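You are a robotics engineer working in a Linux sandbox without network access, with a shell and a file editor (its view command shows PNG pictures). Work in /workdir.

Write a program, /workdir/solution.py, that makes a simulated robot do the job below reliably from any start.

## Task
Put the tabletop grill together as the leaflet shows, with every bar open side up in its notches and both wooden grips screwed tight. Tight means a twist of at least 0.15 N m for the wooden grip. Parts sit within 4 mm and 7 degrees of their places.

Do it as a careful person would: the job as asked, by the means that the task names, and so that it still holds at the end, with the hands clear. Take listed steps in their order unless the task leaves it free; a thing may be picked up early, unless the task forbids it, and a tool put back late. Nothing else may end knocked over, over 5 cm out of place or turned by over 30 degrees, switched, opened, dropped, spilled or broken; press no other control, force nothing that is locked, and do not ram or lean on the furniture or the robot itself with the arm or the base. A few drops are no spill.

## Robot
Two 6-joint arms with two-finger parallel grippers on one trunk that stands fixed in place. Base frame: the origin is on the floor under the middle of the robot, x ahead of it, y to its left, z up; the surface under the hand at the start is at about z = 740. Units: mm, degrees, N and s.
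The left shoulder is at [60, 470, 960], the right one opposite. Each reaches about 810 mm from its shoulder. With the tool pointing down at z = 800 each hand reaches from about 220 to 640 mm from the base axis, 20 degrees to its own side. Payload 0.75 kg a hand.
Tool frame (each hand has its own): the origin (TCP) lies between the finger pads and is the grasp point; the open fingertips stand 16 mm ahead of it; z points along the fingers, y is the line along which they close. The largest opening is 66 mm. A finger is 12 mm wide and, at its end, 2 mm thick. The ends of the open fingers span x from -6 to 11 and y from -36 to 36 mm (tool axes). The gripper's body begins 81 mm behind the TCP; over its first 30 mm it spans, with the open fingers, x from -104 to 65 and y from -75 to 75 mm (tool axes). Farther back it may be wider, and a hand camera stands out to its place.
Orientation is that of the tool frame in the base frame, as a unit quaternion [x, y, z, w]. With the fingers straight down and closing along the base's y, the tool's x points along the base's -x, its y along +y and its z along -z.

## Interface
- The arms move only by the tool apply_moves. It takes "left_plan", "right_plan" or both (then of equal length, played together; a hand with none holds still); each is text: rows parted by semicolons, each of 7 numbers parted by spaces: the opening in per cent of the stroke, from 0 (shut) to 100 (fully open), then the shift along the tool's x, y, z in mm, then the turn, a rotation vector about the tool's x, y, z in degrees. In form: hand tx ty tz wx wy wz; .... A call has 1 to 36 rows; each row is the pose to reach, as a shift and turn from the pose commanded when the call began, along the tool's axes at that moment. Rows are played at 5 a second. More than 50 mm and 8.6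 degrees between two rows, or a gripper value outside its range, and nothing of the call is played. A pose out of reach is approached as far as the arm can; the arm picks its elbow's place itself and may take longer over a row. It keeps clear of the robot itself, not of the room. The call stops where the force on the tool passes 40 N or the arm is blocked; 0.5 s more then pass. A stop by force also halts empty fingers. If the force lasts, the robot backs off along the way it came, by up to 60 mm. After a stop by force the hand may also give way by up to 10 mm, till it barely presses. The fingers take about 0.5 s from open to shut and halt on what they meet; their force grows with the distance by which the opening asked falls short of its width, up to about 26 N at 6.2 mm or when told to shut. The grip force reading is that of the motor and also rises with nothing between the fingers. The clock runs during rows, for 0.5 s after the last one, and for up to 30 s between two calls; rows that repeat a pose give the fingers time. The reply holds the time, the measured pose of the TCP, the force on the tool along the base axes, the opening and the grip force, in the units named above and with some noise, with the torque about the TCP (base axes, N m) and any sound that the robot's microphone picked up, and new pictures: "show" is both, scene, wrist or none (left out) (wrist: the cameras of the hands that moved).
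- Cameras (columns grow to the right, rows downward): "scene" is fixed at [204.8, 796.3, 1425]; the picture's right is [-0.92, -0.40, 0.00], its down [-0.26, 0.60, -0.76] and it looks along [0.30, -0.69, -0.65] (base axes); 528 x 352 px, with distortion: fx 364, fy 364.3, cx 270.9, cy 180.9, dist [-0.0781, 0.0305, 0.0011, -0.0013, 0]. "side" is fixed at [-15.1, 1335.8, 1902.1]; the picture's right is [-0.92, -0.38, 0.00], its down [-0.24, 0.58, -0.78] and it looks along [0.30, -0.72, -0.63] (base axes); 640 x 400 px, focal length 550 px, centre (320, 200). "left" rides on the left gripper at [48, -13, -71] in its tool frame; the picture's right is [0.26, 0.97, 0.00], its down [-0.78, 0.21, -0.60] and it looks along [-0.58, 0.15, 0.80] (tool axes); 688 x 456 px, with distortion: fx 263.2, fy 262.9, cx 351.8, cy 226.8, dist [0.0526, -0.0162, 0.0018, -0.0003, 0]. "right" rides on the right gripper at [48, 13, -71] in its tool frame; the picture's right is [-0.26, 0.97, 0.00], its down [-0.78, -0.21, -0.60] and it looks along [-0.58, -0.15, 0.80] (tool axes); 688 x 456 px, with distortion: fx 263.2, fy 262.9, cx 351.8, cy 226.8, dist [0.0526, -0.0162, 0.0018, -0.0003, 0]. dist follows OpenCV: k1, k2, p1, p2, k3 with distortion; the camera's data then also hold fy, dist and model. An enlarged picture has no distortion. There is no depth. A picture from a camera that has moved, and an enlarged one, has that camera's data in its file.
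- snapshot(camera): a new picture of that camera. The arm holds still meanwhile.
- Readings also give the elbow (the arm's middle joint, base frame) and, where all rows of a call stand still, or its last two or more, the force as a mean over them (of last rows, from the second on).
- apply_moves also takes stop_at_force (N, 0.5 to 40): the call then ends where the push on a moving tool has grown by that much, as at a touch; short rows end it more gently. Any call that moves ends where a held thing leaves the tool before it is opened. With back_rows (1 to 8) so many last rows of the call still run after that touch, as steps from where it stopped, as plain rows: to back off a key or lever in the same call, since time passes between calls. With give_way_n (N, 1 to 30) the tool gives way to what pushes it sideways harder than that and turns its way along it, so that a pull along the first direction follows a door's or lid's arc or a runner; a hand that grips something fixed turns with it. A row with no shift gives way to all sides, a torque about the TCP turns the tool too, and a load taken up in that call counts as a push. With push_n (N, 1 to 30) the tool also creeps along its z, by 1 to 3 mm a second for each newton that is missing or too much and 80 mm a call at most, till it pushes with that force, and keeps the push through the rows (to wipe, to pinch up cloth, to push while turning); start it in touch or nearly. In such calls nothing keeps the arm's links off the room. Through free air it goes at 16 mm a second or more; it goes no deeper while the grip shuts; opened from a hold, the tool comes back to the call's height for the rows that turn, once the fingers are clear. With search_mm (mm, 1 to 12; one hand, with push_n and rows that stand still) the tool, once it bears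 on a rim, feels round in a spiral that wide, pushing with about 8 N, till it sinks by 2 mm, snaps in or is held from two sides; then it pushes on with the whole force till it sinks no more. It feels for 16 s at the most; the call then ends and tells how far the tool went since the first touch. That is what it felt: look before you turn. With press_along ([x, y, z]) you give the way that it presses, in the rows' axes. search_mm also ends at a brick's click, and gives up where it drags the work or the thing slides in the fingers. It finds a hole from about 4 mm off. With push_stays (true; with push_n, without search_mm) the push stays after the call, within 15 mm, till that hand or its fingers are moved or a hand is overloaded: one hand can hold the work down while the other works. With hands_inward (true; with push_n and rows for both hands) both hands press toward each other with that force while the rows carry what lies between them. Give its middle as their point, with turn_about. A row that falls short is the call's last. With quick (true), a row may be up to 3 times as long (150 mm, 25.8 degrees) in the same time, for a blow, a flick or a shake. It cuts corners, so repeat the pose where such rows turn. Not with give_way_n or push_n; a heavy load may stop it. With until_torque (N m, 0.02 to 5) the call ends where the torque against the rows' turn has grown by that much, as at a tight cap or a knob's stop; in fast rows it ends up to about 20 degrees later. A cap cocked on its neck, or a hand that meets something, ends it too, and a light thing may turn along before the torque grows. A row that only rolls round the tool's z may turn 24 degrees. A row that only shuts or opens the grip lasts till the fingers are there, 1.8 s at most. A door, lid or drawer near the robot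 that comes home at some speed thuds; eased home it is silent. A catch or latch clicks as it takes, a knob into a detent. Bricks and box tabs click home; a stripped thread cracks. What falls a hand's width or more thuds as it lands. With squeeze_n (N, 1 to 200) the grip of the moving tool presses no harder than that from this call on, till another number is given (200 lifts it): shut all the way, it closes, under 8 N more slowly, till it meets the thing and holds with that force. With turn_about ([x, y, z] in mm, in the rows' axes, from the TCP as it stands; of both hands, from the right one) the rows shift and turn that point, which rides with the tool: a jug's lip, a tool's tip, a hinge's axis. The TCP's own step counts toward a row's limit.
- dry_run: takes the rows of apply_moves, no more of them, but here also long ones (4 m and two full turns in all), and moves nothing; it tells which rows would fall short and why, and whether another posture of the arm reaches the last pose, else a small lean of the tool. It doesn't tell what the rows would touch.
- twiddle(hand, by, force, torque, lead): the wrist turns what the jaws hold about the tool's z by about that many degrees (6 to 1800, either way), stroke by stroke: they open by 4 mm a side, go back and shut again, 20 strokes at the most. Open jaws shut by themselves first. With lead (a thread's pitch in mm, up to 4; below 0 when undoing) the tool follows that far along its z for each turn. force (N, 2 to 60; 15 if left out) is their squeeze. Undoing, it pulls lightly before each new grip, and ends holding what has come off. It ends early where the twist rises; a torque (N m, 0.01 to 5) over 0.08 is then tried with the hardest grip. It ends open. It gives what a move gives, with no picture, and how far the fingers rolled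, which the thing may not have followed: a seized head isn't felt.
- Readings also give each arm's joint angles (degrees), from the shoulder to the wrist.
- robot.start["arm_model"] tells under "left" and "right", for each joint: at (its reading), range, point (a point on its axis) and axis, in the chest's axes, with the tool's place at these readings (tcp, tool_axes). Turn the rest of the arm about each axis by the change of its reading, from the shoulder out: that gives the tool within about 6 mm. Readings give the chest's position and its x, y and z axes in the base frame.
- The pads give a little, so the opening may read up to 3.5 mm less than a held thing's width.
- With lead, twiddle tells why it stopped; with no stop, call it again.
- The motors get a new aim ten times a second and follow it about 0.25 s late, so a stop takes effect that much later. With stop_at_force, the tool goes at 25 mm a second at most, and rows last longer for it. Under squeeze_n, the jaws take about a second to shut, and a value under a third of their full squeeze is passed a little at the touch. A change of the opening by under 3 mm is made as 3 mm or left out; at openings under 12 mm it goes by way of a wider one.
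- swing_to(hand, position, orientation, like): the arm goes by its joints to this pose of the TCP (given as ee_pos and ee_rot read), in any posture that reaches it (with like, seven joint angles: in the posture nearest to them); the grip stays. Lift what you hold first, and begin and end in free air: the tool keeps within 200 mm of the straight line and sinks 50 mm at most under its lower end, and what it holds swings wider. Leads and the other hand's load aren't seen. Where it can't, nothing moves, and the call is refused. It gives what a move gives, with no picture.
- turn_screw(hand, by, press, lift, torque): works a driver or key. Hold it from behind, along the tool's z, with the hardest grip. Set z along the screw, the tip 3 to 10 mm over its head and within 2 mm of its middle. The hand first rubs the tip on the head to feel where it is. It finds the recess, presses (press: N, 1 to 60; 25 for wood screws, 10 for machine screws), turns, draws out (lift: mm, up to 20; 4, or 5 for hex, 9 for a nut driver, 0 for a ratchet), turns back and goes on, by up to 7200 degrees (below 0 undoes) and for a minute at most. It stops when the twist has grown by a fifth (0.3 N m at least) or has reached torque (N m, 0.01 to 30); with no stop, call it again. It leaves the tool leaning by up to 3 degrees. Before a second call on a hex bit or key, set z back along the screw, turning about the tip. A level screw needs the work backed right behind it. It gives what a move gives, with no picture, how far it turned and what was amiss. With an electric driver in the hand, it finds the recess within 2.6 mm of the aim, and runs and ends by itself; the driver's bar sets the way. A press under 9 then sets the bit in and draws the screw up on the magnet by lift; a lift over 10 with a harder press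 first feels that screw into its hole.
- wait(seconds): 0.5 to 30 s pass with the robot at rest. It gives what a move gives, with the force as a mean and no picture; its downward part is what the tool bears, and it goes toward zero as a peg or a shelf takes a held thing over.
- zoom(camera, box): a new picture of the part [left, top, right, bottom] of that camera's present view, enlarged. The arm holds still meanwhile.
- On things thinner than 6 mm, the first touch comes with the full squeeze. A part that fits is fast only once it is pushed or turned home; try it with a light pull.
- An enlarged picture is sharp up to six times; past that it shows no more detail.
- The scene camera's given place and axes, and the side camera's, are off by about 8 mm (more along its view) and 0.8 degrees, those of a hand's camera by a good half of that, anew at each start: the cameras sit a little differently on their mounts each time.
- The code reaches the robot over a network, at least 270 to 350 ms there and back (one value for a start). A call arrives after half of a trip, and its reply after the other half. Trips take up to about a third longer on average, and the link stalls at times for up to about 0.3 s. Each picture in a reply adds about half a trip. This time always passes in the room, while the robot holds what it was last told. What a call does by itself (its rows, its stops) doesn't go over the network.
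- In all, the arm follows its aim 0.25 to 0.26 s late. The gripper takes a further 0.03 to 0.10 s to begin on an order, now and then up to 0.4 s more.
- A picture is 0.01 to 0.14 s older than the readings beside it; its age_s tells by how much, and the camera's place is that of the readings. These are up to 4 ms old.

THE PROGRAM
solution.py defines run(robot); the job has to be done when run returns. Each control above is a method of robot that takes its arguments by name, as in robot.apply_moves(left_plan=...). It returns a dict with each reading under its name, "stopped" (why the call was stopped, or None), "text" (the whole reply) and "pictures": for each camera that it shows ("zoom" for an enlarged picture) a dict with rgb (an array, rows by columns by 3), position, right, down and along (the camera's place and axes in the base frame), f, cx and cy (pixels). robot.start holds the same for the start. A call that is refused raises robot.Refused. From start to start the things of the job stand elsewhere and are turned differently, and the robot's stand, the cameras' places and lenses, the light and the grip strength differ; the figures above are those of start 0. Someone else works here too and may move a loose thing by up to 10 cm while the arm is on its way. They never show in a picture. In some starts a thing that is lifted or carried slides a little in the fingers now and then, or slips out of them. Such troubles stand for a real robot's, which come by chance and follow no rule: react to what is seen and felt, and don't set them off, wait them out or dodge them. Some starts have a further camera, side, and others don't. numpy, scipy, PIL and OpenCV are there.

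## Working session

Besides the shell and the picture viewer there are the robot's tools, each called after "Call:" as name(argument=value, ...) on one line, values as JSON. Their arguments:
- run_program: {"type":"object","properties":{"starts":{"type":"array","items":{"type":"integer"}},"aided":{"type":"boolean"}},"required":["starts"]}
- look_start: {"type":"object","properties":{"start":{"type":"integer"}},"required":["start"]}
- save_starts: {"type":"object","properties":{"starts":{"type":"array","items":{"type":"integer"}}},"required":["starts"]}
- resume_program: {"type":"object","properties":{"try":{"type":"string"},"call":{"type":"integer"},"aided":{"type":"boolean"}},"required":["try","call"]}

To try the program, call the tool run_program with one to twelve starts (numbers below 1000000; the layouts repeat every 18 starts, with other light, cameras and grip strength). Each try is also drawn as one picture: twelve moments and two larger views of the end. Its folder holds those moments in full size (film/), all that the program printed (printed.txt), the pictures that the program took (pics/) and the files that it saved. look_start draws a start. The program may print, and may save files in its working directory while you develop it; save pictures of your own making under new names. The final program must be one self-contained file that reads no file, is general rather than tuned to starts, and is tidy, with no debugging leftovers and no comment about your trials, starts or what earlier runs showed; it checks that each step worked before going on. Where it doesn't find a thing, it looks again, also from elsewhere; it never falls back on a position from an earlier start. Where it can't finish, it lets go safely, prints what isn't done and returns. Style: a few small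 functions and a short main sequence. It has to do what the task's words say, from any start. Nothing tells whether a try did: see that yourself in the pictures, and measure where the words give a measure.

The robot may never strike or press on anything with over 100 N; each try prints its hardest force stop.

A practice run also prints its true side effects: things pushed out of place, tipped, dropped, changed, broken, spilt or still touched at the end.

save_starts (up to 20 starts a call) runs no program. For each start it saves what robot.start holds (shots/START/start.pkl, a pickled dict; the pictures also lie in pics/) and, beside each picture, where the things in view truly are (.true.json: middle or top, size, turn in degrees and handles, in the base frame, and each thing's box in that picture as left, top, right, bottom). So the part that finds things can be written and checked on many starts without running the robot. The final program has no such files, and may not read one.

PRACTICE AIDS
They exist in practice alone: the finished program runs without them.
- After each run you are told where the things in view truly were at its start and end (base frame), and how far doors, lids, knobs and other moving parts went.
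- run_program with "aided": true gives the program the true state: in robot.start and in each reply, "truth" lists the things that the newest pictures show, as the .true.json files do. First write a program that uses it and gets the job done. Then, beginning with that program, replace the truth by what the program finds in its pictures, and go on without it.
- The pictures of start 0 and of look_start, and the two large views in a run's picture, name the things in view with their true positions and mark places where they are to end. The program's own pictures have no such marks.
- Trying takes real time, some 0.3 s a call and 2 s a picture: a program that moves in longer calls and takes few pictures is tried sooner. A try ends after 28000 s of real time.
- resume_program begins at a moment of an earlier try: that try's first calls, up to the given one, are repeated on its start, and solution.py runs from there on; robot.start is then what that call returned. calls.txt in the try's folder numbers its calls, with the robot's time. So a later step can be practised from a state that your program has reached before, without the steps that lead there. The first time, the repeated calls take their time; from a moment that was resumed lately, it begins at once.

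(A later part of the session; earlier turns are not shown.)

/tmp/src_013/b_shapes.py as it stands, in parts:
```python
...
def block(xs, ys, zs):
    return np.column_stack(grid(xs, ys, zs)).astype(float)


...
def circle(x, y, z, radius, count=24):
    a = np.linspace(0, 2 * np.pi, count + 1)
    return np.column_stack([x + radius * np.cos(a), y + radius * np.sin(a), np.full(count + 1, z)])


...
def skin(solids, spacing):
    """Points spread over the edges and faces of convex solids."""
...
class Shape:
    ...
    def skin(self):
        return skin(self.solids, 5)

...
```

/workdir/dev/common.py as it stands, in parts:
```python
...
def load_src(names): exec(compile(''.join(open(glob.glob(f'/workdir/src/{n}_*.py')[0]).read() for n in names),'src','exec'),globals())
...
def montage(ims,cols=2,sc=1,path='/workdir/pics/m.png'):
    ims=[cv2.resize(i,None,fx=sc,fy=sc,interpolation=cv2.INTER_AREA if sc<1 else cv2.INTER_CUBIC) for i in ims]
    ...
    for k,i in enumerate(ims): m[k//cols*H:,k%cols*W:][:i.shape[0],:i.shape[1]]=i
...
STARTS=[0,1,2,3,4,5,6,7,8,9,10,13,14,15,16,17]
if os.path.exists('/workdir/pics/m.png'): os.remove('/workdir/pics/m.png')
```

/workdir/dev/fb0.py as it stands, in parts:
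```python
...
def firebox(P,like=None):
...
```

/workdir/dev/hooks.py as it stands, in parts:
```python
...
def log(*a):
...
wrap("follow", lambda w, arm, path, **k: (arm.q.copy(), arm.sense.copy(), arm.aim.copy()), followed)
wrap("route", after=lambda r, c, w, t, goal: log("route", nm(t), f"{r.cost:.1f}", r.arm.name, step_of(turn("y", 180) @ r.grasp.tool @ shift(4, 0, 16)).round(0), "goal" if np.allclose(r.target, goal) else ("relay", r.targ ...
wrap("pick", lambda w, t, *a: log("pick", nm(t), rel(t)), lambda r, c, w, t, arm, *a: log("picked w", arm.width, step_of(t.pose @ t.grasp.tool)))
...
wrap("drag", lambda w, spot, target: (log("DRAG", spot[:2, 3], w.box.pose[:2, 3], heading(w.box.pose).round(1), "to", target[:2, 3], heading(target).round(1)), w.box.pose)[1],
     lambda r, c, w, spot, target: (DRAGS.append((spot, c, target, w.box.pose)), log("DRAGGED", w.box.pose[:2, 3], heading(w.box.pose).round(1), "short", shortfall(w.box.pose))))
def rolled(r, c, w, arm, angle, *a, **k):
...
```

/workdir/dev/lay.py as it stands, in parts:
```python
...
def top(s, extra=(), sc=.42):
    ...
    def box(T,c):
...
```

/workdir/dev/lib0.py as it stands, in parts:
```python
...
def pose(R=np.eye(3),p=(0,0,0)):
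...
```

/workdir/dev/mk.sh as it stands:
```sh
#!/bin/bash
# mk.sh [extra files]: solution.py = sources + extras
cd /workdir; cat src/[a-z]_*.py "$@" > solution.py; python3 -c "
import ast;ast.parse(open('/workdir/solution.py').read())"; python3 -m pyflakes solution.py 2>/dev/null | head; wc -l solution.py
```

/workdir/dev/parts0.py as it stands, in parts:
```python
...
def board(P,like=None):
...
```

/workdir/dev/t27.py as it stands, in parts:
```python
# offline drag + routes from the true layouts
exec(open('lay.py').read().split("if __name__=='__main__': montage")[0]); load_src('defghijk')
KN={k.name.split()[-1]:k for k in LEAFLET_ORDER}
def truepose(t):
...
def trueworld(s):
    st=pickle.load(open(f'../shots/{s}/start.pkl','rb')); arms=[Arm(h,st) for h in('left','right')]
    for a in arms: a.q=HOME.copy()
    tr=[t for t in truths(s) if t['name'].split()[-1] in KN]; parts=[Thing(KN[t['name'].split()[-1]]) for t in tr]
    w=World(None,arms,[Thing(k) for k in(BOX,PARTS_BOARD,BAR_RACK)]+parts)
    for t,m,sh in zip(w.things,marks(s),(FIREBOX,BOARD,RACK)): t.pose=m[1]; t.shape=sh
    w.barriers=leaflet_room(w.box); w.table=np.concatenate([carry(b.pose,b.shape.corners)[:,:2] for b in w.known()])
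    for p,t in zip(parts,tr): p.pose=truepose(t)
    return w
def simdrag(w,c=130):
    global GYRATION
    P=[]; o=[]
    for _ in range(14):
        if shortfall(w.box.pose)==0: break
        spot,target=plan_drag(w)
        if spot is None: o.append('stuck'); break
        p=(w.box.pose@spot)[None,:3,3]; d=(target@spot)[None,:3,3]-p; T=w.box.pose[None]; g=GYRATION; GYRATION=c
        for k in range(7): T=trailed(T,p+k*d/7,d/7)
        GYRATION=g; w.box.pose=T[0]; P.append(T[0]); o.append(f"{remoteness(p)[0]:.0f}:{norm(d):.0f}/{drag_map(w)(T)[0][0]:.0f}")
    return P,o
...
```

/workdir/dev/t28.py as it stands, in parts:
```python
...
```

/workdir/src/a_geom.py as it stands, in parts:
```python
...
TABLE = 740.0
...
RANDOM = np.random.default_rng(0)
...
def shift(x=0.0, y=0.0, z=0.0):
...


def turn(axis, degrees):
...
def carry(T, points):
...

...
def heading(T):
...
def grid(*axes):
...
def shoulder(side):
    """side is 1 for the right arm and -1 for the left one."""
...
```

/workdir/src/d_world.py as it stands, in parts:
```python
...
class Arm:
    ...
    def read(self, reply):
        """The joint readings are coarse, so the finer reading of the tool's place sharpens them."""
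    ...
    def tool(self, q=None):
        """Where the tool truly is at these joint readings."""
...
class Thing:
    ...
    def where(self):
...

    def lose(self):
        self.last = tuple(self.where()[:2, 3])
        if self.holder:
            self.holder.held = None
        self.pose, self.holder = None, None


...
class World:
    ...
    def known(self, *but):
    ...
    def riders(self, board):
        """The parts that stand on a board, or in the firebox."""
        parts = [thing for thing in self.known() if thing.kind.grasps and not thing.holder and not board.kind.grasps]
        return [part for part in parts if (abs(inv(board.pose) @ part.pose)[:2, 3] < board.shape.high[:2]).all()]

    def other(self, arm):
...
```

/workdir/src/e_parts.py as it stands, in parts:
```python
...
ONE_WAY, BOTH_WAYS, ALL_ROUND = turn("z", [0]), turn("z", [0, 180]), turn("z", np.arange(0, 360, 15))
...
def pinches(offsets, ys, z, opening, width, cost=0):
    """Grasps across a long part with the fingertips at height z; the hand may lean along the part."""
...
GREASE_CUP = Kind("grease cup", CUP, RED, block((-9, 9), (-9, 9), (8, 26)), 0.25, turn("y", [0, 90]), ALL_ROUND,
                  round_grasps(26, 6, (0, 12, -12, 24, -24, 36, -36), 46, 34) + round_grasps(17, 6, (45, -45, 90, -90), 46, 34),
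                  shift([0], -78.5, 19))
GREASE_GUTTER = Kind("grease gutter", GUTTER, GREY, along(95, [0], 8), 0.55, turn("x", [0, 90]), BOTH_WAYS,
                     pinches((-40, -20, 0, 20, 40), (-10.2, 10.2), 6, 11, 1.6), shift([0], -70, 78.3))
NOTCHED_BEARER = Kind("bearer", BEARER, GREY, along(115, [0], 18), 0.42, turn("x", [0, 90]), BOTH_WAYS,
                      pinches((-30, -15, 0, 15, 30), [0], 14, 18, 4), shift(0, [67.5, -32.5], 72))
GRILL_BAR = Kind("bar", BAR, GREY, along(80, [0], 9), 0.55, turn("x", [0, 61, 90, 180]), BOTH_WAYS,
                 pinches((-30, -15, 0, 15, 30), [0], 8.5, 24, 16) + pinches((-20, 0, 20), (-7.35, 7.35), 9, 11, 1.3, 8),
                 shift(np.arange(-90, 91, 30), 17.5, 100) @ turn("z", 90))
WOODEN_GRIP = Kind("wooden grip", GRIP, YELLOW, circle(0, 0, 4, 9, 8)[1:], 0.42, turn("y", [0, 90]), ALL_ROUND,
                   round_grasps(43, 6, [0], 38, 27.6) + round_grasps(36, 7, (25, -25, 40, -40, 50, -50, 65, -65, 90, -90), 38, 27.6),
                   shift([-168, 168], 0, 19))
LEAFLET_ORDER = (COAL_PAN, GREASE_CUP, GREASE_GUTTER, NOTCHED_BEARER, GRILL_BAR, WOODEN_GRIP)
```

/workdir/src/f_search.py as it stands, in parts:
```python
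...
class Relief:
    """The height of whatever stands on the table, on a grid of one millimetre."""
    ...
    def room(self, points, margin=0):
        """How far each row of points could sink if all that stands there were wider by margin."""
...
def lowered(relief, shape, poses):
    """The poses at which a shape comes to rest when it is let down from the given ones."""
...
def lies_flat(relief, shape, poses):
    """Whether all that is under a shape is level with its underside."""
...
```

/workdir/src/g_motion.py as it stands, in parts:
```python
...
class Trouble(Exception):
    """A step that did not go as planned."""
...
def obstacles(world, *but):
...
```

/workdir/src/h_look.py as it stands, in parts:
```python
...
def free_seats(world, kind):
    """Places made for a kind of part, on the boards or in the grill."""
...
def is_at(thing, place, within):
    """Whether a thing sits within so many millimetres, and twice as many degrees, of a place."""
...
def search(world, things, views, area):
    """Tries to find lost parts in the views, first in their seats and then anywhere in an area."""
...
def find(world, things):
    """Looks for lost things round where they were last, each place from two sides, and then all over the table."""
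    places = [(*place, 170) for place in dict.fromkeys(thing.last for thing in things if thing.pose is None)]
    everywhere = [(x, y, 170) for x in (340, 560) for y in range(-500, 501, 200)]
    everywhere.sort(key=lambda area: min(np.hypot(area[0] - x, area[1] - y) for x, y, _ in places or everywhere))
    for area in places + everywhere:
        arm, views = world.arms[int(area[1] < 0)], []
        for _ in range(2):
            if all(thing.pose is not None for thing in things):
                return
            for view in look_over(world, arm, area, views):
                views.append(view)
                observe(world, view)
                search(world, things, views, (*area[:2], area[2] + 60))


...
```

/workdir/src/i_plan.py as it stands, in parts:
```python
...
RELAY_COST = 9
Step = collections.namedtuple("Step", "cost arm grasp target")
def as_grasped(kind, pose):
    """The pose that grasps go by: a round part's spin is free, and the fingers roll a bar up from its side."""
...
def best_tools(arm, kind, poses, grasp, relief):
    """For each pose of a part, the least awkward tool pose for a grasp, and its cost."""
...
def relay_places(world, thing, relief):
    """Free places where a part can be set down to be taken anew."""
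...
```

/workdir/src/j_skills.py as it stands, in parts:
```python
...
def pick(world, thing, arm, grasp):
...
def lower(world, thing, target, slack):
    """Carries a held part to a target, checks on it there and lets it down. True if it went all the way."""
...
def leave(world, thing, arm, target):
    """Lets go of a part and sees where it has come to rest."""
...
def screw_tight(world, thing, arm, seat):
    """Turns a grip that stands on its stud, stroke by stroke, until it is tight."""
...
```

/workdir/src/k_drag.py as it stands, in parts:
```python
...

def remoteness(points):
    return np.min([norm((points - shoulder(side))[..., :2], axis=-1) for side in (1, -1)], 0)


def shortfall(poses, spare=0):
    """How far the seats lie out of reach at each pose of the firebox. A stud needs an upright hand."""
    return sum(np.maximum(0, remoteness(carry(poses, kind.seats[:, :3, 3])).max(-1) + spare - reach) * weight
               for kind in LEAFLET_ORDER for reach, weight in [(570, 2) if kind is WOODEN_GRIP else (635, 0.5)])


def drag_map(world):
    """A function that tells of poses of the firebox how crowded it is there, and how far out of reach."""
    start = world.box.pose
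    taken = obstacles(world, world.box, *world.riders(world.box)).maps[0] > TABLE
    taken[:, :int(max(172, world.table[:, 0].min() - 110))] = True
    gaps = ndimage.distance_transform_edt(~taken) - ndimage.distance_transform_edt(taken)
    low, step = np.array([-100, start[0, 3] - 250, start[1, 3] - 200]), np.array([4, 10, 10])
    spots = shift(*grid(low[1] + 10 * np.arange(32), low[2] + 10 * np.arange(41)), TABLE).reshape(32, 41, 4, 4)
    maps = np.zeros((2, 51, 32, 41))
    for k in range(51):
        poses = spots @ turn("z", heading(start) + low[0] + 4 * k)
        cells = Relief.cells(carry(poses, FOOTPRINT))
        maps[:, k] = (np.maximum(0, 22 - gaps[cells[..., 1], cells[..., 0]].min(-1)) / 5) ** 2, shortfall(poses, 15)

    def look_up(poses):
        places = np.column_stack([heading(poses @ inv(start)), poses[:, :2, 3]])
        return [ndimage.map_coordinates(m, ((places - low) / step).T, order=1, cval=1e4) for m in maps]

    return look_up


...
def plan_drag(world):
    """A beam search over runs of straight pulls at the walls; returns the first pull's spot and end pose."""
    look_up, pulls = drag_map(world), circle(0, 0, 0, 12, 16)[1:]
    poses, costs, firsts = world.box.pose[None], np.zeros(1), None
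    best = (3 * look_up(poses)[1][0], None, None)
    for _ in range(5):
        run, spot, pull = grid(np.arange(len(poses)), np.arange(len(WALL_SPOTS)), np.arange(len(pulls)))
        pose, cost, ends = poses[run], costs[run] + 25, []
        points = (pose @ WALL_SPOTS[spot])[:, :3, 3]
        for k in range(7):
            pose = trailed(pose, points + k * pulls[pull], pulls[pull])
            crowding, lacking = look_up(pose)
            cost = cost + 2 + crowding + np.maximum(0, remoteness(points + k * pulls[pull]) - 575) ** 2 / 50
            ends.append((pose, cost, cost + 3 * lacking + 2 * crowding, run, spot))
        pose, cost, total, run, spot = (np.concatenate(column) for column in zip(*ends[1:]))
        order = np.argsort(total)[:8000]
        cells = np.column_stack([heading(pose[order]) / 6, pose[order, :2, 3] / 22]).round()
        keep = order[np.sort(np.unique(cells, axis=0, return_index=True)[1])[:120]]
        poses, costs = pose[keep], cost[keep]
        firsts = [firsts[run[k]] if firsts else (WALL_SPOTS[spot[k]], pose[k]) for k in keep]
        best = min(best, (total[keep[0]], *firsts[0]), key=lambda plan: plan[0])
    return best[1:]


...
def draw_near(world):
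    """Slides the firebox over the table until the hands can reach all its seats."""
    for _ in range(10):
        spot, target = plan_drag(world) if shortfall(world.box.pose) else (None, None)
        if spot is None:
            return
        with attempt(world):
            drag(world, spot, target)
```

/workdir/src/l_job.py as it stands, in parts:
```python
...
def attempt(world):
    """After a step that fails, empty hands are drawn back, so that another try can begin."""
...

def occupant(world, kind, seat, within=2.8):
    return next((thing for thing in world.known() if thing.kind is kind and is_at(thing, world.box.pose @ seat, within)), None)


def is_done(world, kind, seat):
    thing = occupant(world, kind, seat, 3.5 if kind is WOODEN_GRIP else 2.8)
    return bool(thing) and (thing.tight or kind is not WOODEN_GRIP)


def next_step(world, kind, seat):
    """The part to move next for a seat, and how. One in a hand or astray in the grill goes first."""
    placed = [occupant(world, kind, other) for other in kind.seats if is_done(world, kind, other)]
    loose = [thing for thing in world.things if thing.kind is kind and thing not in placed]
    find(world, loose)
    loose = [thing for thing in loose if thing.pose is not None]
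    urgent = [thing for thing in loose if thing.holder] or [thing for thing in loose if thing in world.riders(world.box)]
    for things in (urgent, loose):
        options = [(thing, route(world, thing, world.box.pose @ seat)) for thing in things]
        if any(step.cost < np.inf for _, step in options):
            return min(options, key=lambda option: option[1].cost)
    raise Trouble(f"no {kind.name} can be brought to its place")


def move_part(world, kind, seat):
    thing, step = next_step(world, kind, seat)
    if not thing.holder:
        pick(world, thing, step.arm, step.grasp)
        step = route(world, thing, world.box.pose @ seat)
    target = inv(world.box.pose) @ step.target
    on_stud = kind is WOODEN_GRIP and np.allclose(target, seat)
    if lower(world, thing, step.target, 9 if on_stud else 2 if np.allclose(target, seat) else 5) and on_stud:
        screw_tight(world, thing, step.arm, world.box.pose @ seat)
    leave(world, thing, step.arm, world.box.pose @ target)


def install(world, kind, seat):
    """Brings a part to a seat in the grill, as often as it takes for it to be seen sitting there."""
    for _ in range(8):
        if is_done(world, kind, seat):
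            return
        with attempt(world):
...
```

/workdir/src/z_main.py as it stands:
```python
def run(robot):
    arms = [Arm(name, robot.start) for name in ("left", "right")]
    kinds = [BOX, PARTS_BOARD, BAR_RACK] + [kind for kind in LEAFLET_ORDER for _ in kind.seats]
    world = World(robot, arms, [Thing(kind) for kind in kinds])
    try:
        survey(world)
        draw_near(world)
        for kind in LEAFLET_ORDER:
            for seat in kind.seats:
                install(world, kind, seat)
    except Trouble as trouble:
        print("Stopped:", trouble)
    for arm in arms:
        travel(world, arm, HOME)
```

```bash
cd /workdir/dev; sed -i "s#^if os.path.exists('/workdir/pics/m.png'): os.remove('/workdir/pics/m.png')#os.system('rm -f /workdir/pics/m.png')#" common.py; python3 t28.py 1 3 5 7 9 11 13 15 17; cat /tmp/oa
```

```text
1 pan 1r | cup 1r | gutter 1r | bearer 2r 2r | bar 2l 7l 9l 8l infl infl infl | grip 11r* 1r 17
3 pan 7r | cup 3r | gutter 3r | bearer 19r* 7r | bar 1l 3l 3l 2l 4l 7l 5l | grip infl 16r* 15
5 pan 7r | cup 5r | gutter 4r | bearer infl infl | bar 2l 2l 3l 3l 3l 5l 2l | grip 11r* 1r 14
7 pan 11r* | cup 11r* | gutter 11r* | bearer infl infl | bar 2l 5l 3l 6l 3l 5l 3l | grip 10r* 15r* 23
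9 pan 1r | cup 1r | gutter 1r | bearer 5r 2r | bar 2l 3l 3l 5l 10l 17l infl | grip 16r* 1r 16
11 pan 2r | cup 1r | gutter 1r | bearer 6r 2r | bar 2l 3l 3l 2l 4l 7l 13l | grip 10r* 1r 15
13 pan 1r | cup 1r | gutter 1r | bearer 2r 2r | bar 2l 4l 9l 16l infl infl infl | grip 10r* 14r* 21
15 pan 1r | cup 1r | gutter 1r | bearer 4r 2r | bar 1l 3l 3l 6l 10l 16l infl | grip infl 25r* 17
17 pan 7r | cup 5r | gutter 3r | bearer infl infl | bar 2l 3l 3l 3l 3l 3l 2l | grip 11r* 14r* 16
0 pan 4r | cup infl* | gutter 5r | bearer 5r 6r | bar 2l 2l 3l 3l 3l 3l 2l | grip 25r* 2r 17
2 pan 2r | cup 1r | gutter 1r | bearer 17r* 3r | bar 2l 3l 3l 3l 4l 9l 15l | grip 23r* 14r* 18
4 pan 3r | cup 1r | gutter 1r | bearer 14r* 2r | bar 2l 3l 2l 3l 2l infl infl | grip 11r* 15r* 19
6 pan 1r | cup 1r | gutter 1r | bearer 14r* 2r | bar 2l 3l 3l 10l infl infl infl | grip 12r* 1r 19
8 pan 7r | cup 4r | gutter 2r | bearer 20r* 7r | bar 2l 3l 2l 3l 2l 7l 6l | grip 12r* 15r* 17
10 pan 9r | cup 4r | gutter 4r | bearer infl infl | bar 2l 3l 2l 3l 3l 9l 8l | grip 29r* 16r* 14
12 pan 2r | cup 11r* | gutter 4r | bearer 4r 7r | bar 2l 3l 3l 3l 3l 3l 2l | grip 12r* 1r 19
14 pan 1r | cup 14r* | gutter infl* | bearer 2r 2r | bar 11l* 12l* 12l* 13l* 6l 3l 2l | grip 1r 15r* 24
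16 pan 2r | cup 1r | gutter 1r | bearer 8r 2r | bar 2l 2l 3l 3l 4l 9l 15l | grip 11r* 14r* 17
```

```bash
cd /workdir/dev; cat > t29.py <<'E'
exec(open('t27.py').read().split("if __name__=='__main__':\n    ims")[0])
def show(s,kind,k,fill=True):
    w=trueworld(s); simdrag(w); goal=w.box.pose@kind.seats[k]
    for kk in LEAFLET_ORDER[:LEAFLET_ORDER.index(kind)]:
        for t,seat in zip([t for t in w.things if t.kind is kk],kk.seats): t.pose=w.box.pose@seat
    print('start',s,kind.name,k,goal[:3,3].round(),heading(goal).round())
    for t in [t for t in w.things if t.kind is kind][:2]:
        relief=obstacles(w,t); flat=Relief([]); P=relay_places(w,t,relief); print('  at',t.pose[:3,3].round(),'places',len(P))
        for arm in w.arms:
            f=lambda T,r:np.array([best_tools(arm,kind,T,g,r)[1] for g in kind.grasps])
            a,b,c=f(as_grasped(kind,t.pose)[None],relief)[:,0],f(goal[None],relief)[:,0],f(goal[None],flat)[:,0]
            print('   ',arm.name,'pick ok',np.flatnonzero(a<99)[:14],'goal ok',np.flatnonzero(b<99)[:14],'free',(c<99).sum(),'places ok',(f(P,relief).min(0)<99).sum() if len(P) else 0)
show(5,NOTCHED_BEARER,1); show(0,GREASE_CUP,0); show(14,GREASE_GUTTER,0); show(3,WOODEN_GRIP,0); show(15,WOODEN_GRIP,0)
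E
python3 t29.py
```

```text
start 5 bearer 1 [373. 140. 812.] -91.0
  at [ 406. -144.  748.] places 2
    left pick ok [] goal ok [ 2  3  4  5  6  7  8 14 15 16 17 18 19 25] free 55 places ok 2
    right pick ok [ 0  1  2  3  4  5  6  7  8  9 10 11 12 13] goal ok [] free 19 places ok 0
  at [ 407. -106.  748.] places 2
    left pick ok [] goal ok [ 2  3  4  5  6  7  8 14 15 16 17 18 19 25] free 55 places ok 2
    right pick ok [ 0  1  2  3  4  5  6  7  8  9 10 11 12 13] goal ok [] free 19 places ok 0
start 0 grease cup 0 [366. 136. 759.] -136.0
  at [ 569. -317.  748.] places 150
    left pick ok [] goal ok [2 3 4 5 6 7 8] free 9 places ok 13
    right pick ok [0 1 2 3 4 5 6 7 8] goal ok [] free 6 places ok 80
start 14 grease gutter 0 [439.  -1. 818.] 141.0
  at [ 467. -374.  748.] places 15
    left pick ok [] goal ok [ 7  8  9 10 11 12 13 14 15 16 28 29 30 31] free 100 places ok 8
    right pick ok [ 0  1  2  3  4  5  6  7  8  9 10 13 14 15] goal ok [] free 0 places ok 7
start 3 wooden grip 0 [420. 257. 759.] -86.0
  at [ 661. -337.  748.] places 150
    left pick ok [] goal ok [0 1 2 3 4 5 6] free 7 places ok 38
    right pick ok [1 2 3 4 5 6] goal ok [] free 0 places ok 66
  at [ 749. -281.  754.] places 150
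    left pick ok [] goal ok [0 1 2 3 4 5 6] free 7 places ok 36
    right pick ok [3 5 6] goal ok [] free 0 places ok 65
start 15 wooden grip 0 [405. 158. 759.] -90.0
  at [ 574. -380.  748.] places 150
    left pick ok [] goal ok [0 1 2 3 4 5 6] free 7 places ok 38
    right pick ok [0 1 2 3 4 5 6] goal ok [] free 4 places ok 100
  at [ 601. -478.  759.] places 150
    left pick ok [] goal ok [0 1 2 3 4 5 6] free 7 places ok 46
    right pick ok [ 9 10] goal ok [] free 4 places ok 89
```

```bash
cd /workdir; cat > dev/sub.py <<'E'
def sub(p, *pairs):
    p='/workdir/'+(p if '/' in p else 'src/'+p); s=open(p).read()
    for a,b in pairs:
        assert s.count(a)==1,(p,a,s.count(a)); s=s.replace(a,b)
    open(p,'w').write(s)
def redef(p, name, text):
    """replaces the top-level function name by text"""
    import re
    p='/workdir/src/'+p; s=open(p).read()
    m=re.search(r'^def '+name+r'\(.*?(?=^\S|\Z)',s,re.S|re.M); assert m,name
    open(p,'w').write(s[:m.start()]+(text.strip('\n')+'\n\n\n' if text else '')+s[m.end():])
E
python3 - <<'E'
exec(open('/workdir/dev/sub.py').read())
sub('e_parts.py',("pinches((-30, -15, 0, 15, 30), [0], 14, 18, 4),","pinches((-30, -15, 0, 15, 30), [0], 14, 18, 4) + pinches((-30, -15, 15, 30), [0], 20, 14, 4, 2),\n                     "))
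sub('d_world.py',('''        parts = [thing for thing in self.known() if thing.kind.grasps and not thing.holder and not board.kind.grasps]
        return [part for part in parts if (abs(inv(board.pose) @ part.pose)[:2, 3] < board.shape.high[:2]).all()]
''','''        parts = [thing for thing in self.known() if thing.kind.grasps and not thing.holder and not board.kind.grasps]
        return [part for part in parts if board.bears(part.pose)]
'''),
("    def lose(self):",'''    def bears(self, poses):
        return (abs(inv(self.pose) @ poses)[..., :2, 3] < self.shape.high[:2]).all(-1)

    def lose(self):'''))
redef('i_plan.py','relay_places','''
def level_places(world, kind, relief):
    """Places with a flat and free floor for a part, most of them midway between the arms."""
    count, outline = 4000, ConvexHull(world.table).equations
    x, y, yaw = RANDOM.uniform(230, 650, count), RANDOM.normal(0, 220, count), RANDOM.uniform(0, 360, count)
    stances = kind.stances[RANDOM.integers(2, size=count) * (kind.spins is ALL_ROUND) * (RANDOM.random(count) < 0.4)]
    poses = lowered(relief, kind.shape, shift(x, y) @ turn("z", yaw) @ stances)
    points = carry(poses, kind.shape.skin[::1 + len(kind.shape.skin) // 60])
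    points[..., 2] = points[..., 2].min(1, keepdims=True)
    free = lies_flat(relief, kind.shape, poses) & (relief.room(points, 10) > -1) & (points[:, 0, 2] < TABLE + 55)
    on_table = (points[..., :2] @ outline[:, :2].T + outline[:, 2]).max((1, 2)) < -10
    return list(poses[free & (on_table | world.box.bears(poses))][:220])


def relay_places(world, kind, relief):
    """Where a part can be set down to be taken anew."""
    if kind is GRILL_BAR or kind is NOTCHED_BEARER:
        return np.reshape(free_seats(world, kind), (-1, 4, 4))
    x, yaw = grid(np.arange(-60, 61, 30), (70, 90, 110))
    bridges = list(world.box.pose @ shift(x, 17.5, 95) @ turn("z", yaw)) if kind is GREASE_GUTTER else []
    return np.reshape(level_places(world, kind, relief) + bridges, (-1, 4, 4))
''')
redef('i_plan.py','route','''
def route(world, thing, goal, ahead=False):
    """The first step of the cheapest way to bring a part to its goal, with up to three relays.
    A part that is made ready ahead of its turn has to wait beside the firebox."""
    kind, relief = thing.kind, obstacles(world, thing)
    ways = [(arm, grasp) for arm in world.arms for grasp in kind.grasps]
    if thing.holder:
        ways.append((thing.holder, thing.grasp._replace(tool=inv(thing.pose))))

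    def costs_at(poses):
        return np.array([best_tools(arm, kind, poses, grasp, relief)[1] for arm, grasp in ways])

    own = np.array([grasp.cost for _, grasp in ways])
    last_leg = costs_at(goal[None])[:, 0]
    if kind is WOODEN_GRIP:
        last_leg += [0 if grasp.tool[2, 2] < -0.99 else np.inf for _, grasp in ways]
    if thing.holder:
        begin = np.r_[np.full(len(ways) - 1, np.inf), 0]
    else:
        begin = costs_at(as_grasped(kind, thing.pose)[None])[:, 0] + own
    direct = last_leg + (np.inf if ahead and (thing.holder or world.box.bears(thing.pose)) else 0)
    onward, targets = direct, np.array([goal] * len(ways))
    places = relay_places(world, kind, relief) if (begin + direct).min() > RELAY_COST + 3 else []
    if len(places):
        at_places = costs_at(places)
        rest = (at_places + (own + last_leg)[:, None]).min(0) + np.where(ahead & world.box.bears(places), np.inf, 0)
        for _ in range(3):
            by_relay = at_places + rest + RELAY_COST
            rest = np.minimum(rest, (at_places + (own + by_relay.min(1))[:, None]).min(0))
        onward = np.minimum(direct, by_relay.min(1))
        targets[onward < direct] = places[by_relay.argmin(1)][onward < direct]
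    best = (begin + onward).argmin()
    return Step((begin + onward)[best], *ways[best], targets[best])
''')
redef('k_drag.py','remoteness','''
def remoteness(points):
    """The distances of points from the left and the right shoulder, seen from above."""
    return np.array([norm((points - shoulder(side))[..., :2], axis=-1) for side in (-1, 1)])


def stretches(world, kind, poses):
    """How far the arm on the parts' side, and the other one, must stretch to each seat; a hand may lean along a long part."""
    slide = 0 if kind.spins is ALL_ROUND else 105
    distances = remoteness(carry(poses[..., None, :, :] @ kind.seats, block((-slide, slide), [0], [0]))).min(-1)
    return distances[::-1] if np.median([thing.last[1] for thing in world.things if thing.kind is kind]) < 0 else distances
''')
redef('k_drag.py','shortfall','''
def shortfall(world, poses, reach=570):
    """How far the seats lie out of reach at each pose of the firebox. Bearers and bars change hands in a seat only."""
    total = 0
    for kind in LEAFLET_ORDER:
        excess = np.maximum(0, stretches(world, kind, poses) - reach)
        total += excess.min(0).max(-1) * (2 if kind is WOODEN_GRIP else 0.5)
        if kind is NOTCHED_BEARER or kind is GRILL_BAR:
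            total += excess.max(0).min(-1)
    return total
''')
sub('k_drag.py',("shortfall(poses, 15)","shortfall(world, poses, 555)"),("remoteness(points + k * pulls[pull]) - 575","remoteness(points + k * pulls[pull]).min(0) - 575"),("if shortfall(world.box.pose)","if shortfall(world, world.box.pose)"))
sub('dev/hooks.py',("shortfall(w.box.pose)","shortfall(w, w.box.pose)"),("lambda r, c, w, t, goal: log(\"route\"","lambda r, c, w, t, goal, *a: log(\"route\""))
p='/workdir/dev/t27.py'; s=open(p).read()
s=s.replace("shortfall(w.box","shortfall(w,w.box").replace("remoteness(p)[0]","remoteness(p).min()").replace("p.pose=truepose(t)","p.pose=truepose(t); p.last=tuple(p.pose[:2,3])"); open(p,'w').write(s)
E
python3 - <<'E'
s=open('/workdir/src/l_job.py').read()
a=s.index("def occupant")
open('/workdir/src/l_job.py','w').write(s[:a]+'''def occupant(world, kind, seat, within=2.8):
    return next((thing for thing in world.known() if thing.kind is kind and is_at(thing, world.box.pose @ seat, within)), None)


def is_done(world, kind, seat):
    thing = occupant(world, kind, seat, 3.5 if kind is WOODEN_GRIP else 2.8)
    return bool(thing) and (thing.tight or kind is not WOODEN_GRIP)


def next_step(world, kind, seat, spoken_for, ahead=False):
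    """The part to move next for a seat, and how. One in a hand or astray in the grill goes first."""
    things = [thing for thing in world.things if thing.kind is kind and thing not in spoken_for and not thing.tight]
    find(world, things)
    held, seated = [thing for thing in things if thing.holder], [occupant(world, kind, other) for other in kind.seats]
    options = []
    for thing in held or [thing for thing in things if thing.pose is not None]:
        step = route(world, thing, world.box.pose @ seat, ahead)
        options.append((step.cost + (5 if thing in seated else -20 * (thing in world.riders(world.box))), thing, step))
    cost, thing, step = min(options, key=lambda option: option[0], default=(np.inf, None, None))
    if cost == np.inf:
        raise Trouble(f"no {kind.name} can be brought to its place")
    return thing, step


def move_part(world, thing, step, seat, ahead=False):
    """Takes a part one step on its way, to a relay or to the seat."""
    if not thing.holder:
        pick(world, thing, step.arm, step.grasp)
        step = route(world, thing, world.box.pose @ seat, ahead)
    target = inv(world.box.pose) @ step.target
    on_stud = thing.kind is WOODEN_GRIP and np.allclose(target, seat)
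    if lower(world, thing, step.target, 9 if on_stud else 6 if thing.kind.spins is ALL_ROUND and not np.allclose(target, seat) else 2) and on_stud:
        screw_tight(world, thing, step.arm, world.box.pose @ seat)
    leave(world, thing, step.arm, world.box.pose @ target)


def make_ready(world, kind):
    """Passes parts to the hand that is to fit them, while the empty firebox can still serve for that."""
    ready = []
    for _ in range(6 * len(kind.seats)):
        with attempt(world):
            if len(ready) < len(kind.seats):
                seat = kind.seats[len(ready)]
                thing, step = next_step(world, kind, seat, ready, ahead=True)
                if np.allclose(step.target, world.box.pose @ seat):
                    ready.append(thing)
                else:
                    move_part(world, thing, step, seat, ahead=True)


def install(world, kind):
    """Fills a kind's seats, the farthest first, until each part is seen to sit in its place."""
    seats = kind.seats[np.argsort(-stretches(world, kind, world.box.pose)[0])]
    for _ in range(3 * len(seats) + 5):
        filled = list(itertools.takewhile(lambda seat: is_done(world, kind, seat), seats))
        if len(filled) == len(seats):
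            return
        with attempt(world):
            seat = seats[len(filled)]
            move_part(world, *next_step(world, kind, seat, [occupant(world, kind, other) for other in filled]), seat)
    raise Trouble(f"a {kind.name} could not be fitted")


''')
exec(open('/workdir/dev/sub.py').read())
sub('z_main.py',('''        for kind in LEAFLET_ORDER:
            for seat in kind.seats:
                install(world, kind, seat)
''','''        for kind in (WOODEN_GRIP, GREASE_CUP):
            make_ready(world, kind)
        for kind in LEAFLET_ORDER:
            install(world, kind)
'''))
E
cat > dev/t28.py <<'E'
# offline: the whole plan with ideal moves
exec(open('t27.py').read().split("if __name__=='__main__':\n    ims")[0]); load_src('l')
O=[]; SPOTS=[]
def move_part(w,t,st,seat,ahead=False):
    t.pose=st.target; goal=np.allclose(st.target,w.box.pose@seat); t.tight=goal and t.kind is WOODEN_GRIP
    O.append(f"{st.cost:.0f}{st.arm.name[0]}"+('' if goal else '*'))
    if not goal: SPOTS.append(st.target[:3,3])
import builtins
def print(*a,**k): O.append('!')
ims=[]
for s in map(int,sys.argv[2:]):
    w=trueworld(s); t0=time.time(); P,o=simdrag(w); O[:]=[f'drags {len(P)} short {shortfall(w,w.box.pose):.0f}']; SPOTS.clear()
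    for kind in (WOODEN_GRIP,GREASE_CUP): O.append('|'); make_ready(w,kind)
    for kind in LEAFLET_ORDER:
        O.append('|'+kind.name.split()[-1])
        try: install(w,kind)
        except Trouble: O.append('FAIL')
    builtins.print(s,' '.join(O),round(time.time()-t0),flush=True)
    im=top(s,[(w.box.pose,(255,0,0))]); ims.append(im)
    for p in SPOTS: cv2.circle(im,(int((620-p[1])*.42),int((860-p[0])*.42)),5,(200,0,200),2)
montage(ims,3,.75,f'/workdir/pics/{sys.argv[1]}.png')
E
cd dev; (python3 t28.py a 0 2 4 6 8 10 12 14 16 > /tmp/oa 2>&1 &); python3 t28.py b 1 3 5 7 9 11 13 15 17; sleep 30; cat /tmp/oa
```

```text
Traceback (most recent call last):
  File "/workdir/dev/t28.py", line 13, in <module>
    for kind in (WOODEN_GRIP,GREASE_CUP): O.append('|'); make_ready(w,kind)
                                                         ~~~~~~~~~~^^^^^^^^
  File "src", line 61, in make_ready
  File "src", line 30, in next_step
  File "src", line 699, in find
  File "src", line 699, in <lambda>
ValueError: min() iterable argument is emptyTraceback (most recent call last):
  File "/workdir/dev/t28.py", line 13, in <module>
    for kind in (WOODEN_GRIP,GREASE_CUP): O.append('|'); make_ready(w,kind)
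                                                         ~~~~~~~~~~^^^^^^^^
  File "src", line 61, in make_ready
  File "src", line 30, in next_step
  File "src", line 699, in find
  File "src", line 699, in <lambda>
ValueError: min() iterable argument is empty
```

```bash
cd /workdir; python3 - <<'E'
exec(open('/workdir/dev/sub.py').read())
sub('h_look.py',("min(np.hypot(area[0] - x, area[1] - y) for x, y, _ in places or everywhere))","min((np.hypot(area[0] - x, area[1] - y) for x, y, _ in places), default=0))"))
E
cd dev; (python3 t28.py a 0 2 4 6 8 10 12 14 16 > /tmp/oa 2>&1 &); python3 t28.py b 1 3 5 7 9 11 13 15 17; sleep 40; cat /tmp/oa
```

```text
1 drags 0 short 0 | 10r* | |pan 1r |cup 1r |gutter 1r |bearer 2r 2r |bar 14l* 1r 17l* 3r 14l* 3r 13l 9l 4l 2l |grip 1l 1r 46
3 drags 3 short 0 | 21r* 10l* 16r* | |pan 5r |cup 3r |gutter 3r |bearer 12r 6r |bar 2l 3l 3l 2l 3l 5l 2l |grip 1l 1r 29
5 drags 1 short 0 | 15r* | |pan 4r |cup 4r |gutter 3r |bearer 8r 6r |bar 2l 2l 3l 3l 2l 5l 2l |grip 2l 1r 26
7 drags 3 short 0 | 12r* 15r* | 12r* |pan 4r |cup 2l |gutter 8r |bearer 8r 6r |bar 2l 3l 3l 5l 2l 5l 2l |grip 2l 1r 36
9 drags 0 short 0 | 13r* | |pan 1r |cup 1r |gutter 1r |bearer 5r 2r |bar 14l* 3r 15l 10l 5l 3l 2l 17l |grip 4l 1r 37
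11 drags 0 short 0 | 10r* | |pan 2r |cup 1r |gutter 1r |bearer 6r 2r |bar 7l 6l 4l 3l 2l 3l 2l |grip 1l 1r 37
13 drags 0 short 0 | 10r* 25r* 14r* | |pan 1r |cup 1r |gutter 1r |bearer 2r 2r |bar 13l* 1r 15l* 3r 15l* 3r 13l 6l 8l 2l |grip 1l 1r 65
15 drags 1 short 0 | 20r* 10l* 30r* 14r* | |pan 1r |cup 1r |gutter 2r |bearer 5r 2r |bar 13l* 3r 15l 10l 5l 3l 5l 2l |grip 1l 1r 48
17 drags 2 short 0 | 15r* 14r* | |pan 4r |cup 4r |gutter 3r |bearer 8r 6r |bar 2l 3l 3l 3l 3l 3l 2l |grip 2l 1r 31
0 drags 4 short 0 | 20r* 10l* | 21r* 11l* |pan 3r |cup 1l |gutter 5r |bearer 6r 4r |bar 2l 1l 3l 3l 3l 3l 4l |grip 1l 2r 35
2 drags 1 short 0 | 22r* 11l* 15r* | |pan 2r |cup 1r |gutter 2r |bearer 7r 2r |bar 13l 9l 4l 3l 3l 3l 2l |grip 1l 1r 36
4 drags 2 short 0 | 10r* 15r* | |pan 3r |cup 1r |gutter 1r |bearer 14r* 3l 2r |bar 12l* 1r 13l* 2r 2l 3l 2l 3l 2l |grip 1l 1r 43
6 drags 4 short 0 | 11r* | |pan 1r |cup 1r |gutter 1r |bearer 14r* 3l 2r |bar 12l* 1r 13l* 2r 13l* 2r 8l 3l 3l 2l |grip 1l 1r 45
8 drags 1 short 0 | 21r* 10l* 15r* | |pan 5r |cup 4r |gutter 2r |bearer 11r 6r |bar 5l 4l 2l 3l 2l 5l 2l |grip 1l 1r 35
10 drags 2 short 0 | 21r* 10l* ! ! ! ! ! ! ! 27r* 14r* | |pan 5r |cup 3r |gutter 3r |bearer 10r 5r |bar 3l 3l 2l 3l 2l 5l 2l |grip 1l 1r 48
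12 drags 3 short 0 | 11r* | 12r* |pan 4r |cup 2l |gutter 10r |bearer 9r 6r |bar 2l 3l 3l 3l 3l 3l 2l |grip 2l 1r 34
14 drags 3 short 13 | 15r* | 15r* |pan 1r |cup 3l |gutter 11r* 2l |bearer 2r 2r |bar 11l* 1r 12l* 2r 11l* 2r 13l* 2r 10l 4l 2l |grip 1r 1r 40
16 drags 0 short 0 | 10r* 14r* | |pan 2r |cup 1r |gutter 2r |bearer 8r 2r |bar 13l 9l 5l 4l 3l 5l 2l |grip 1l 1r 37
```

```bash
cd /workdir; dev/mk.sh dev/hooks.py; free -m | head -2
```

```text
1773 solution.py
               total        used        free      shared  buff/cache   available
Mem:            3987         374        3531          13         304        3613
```

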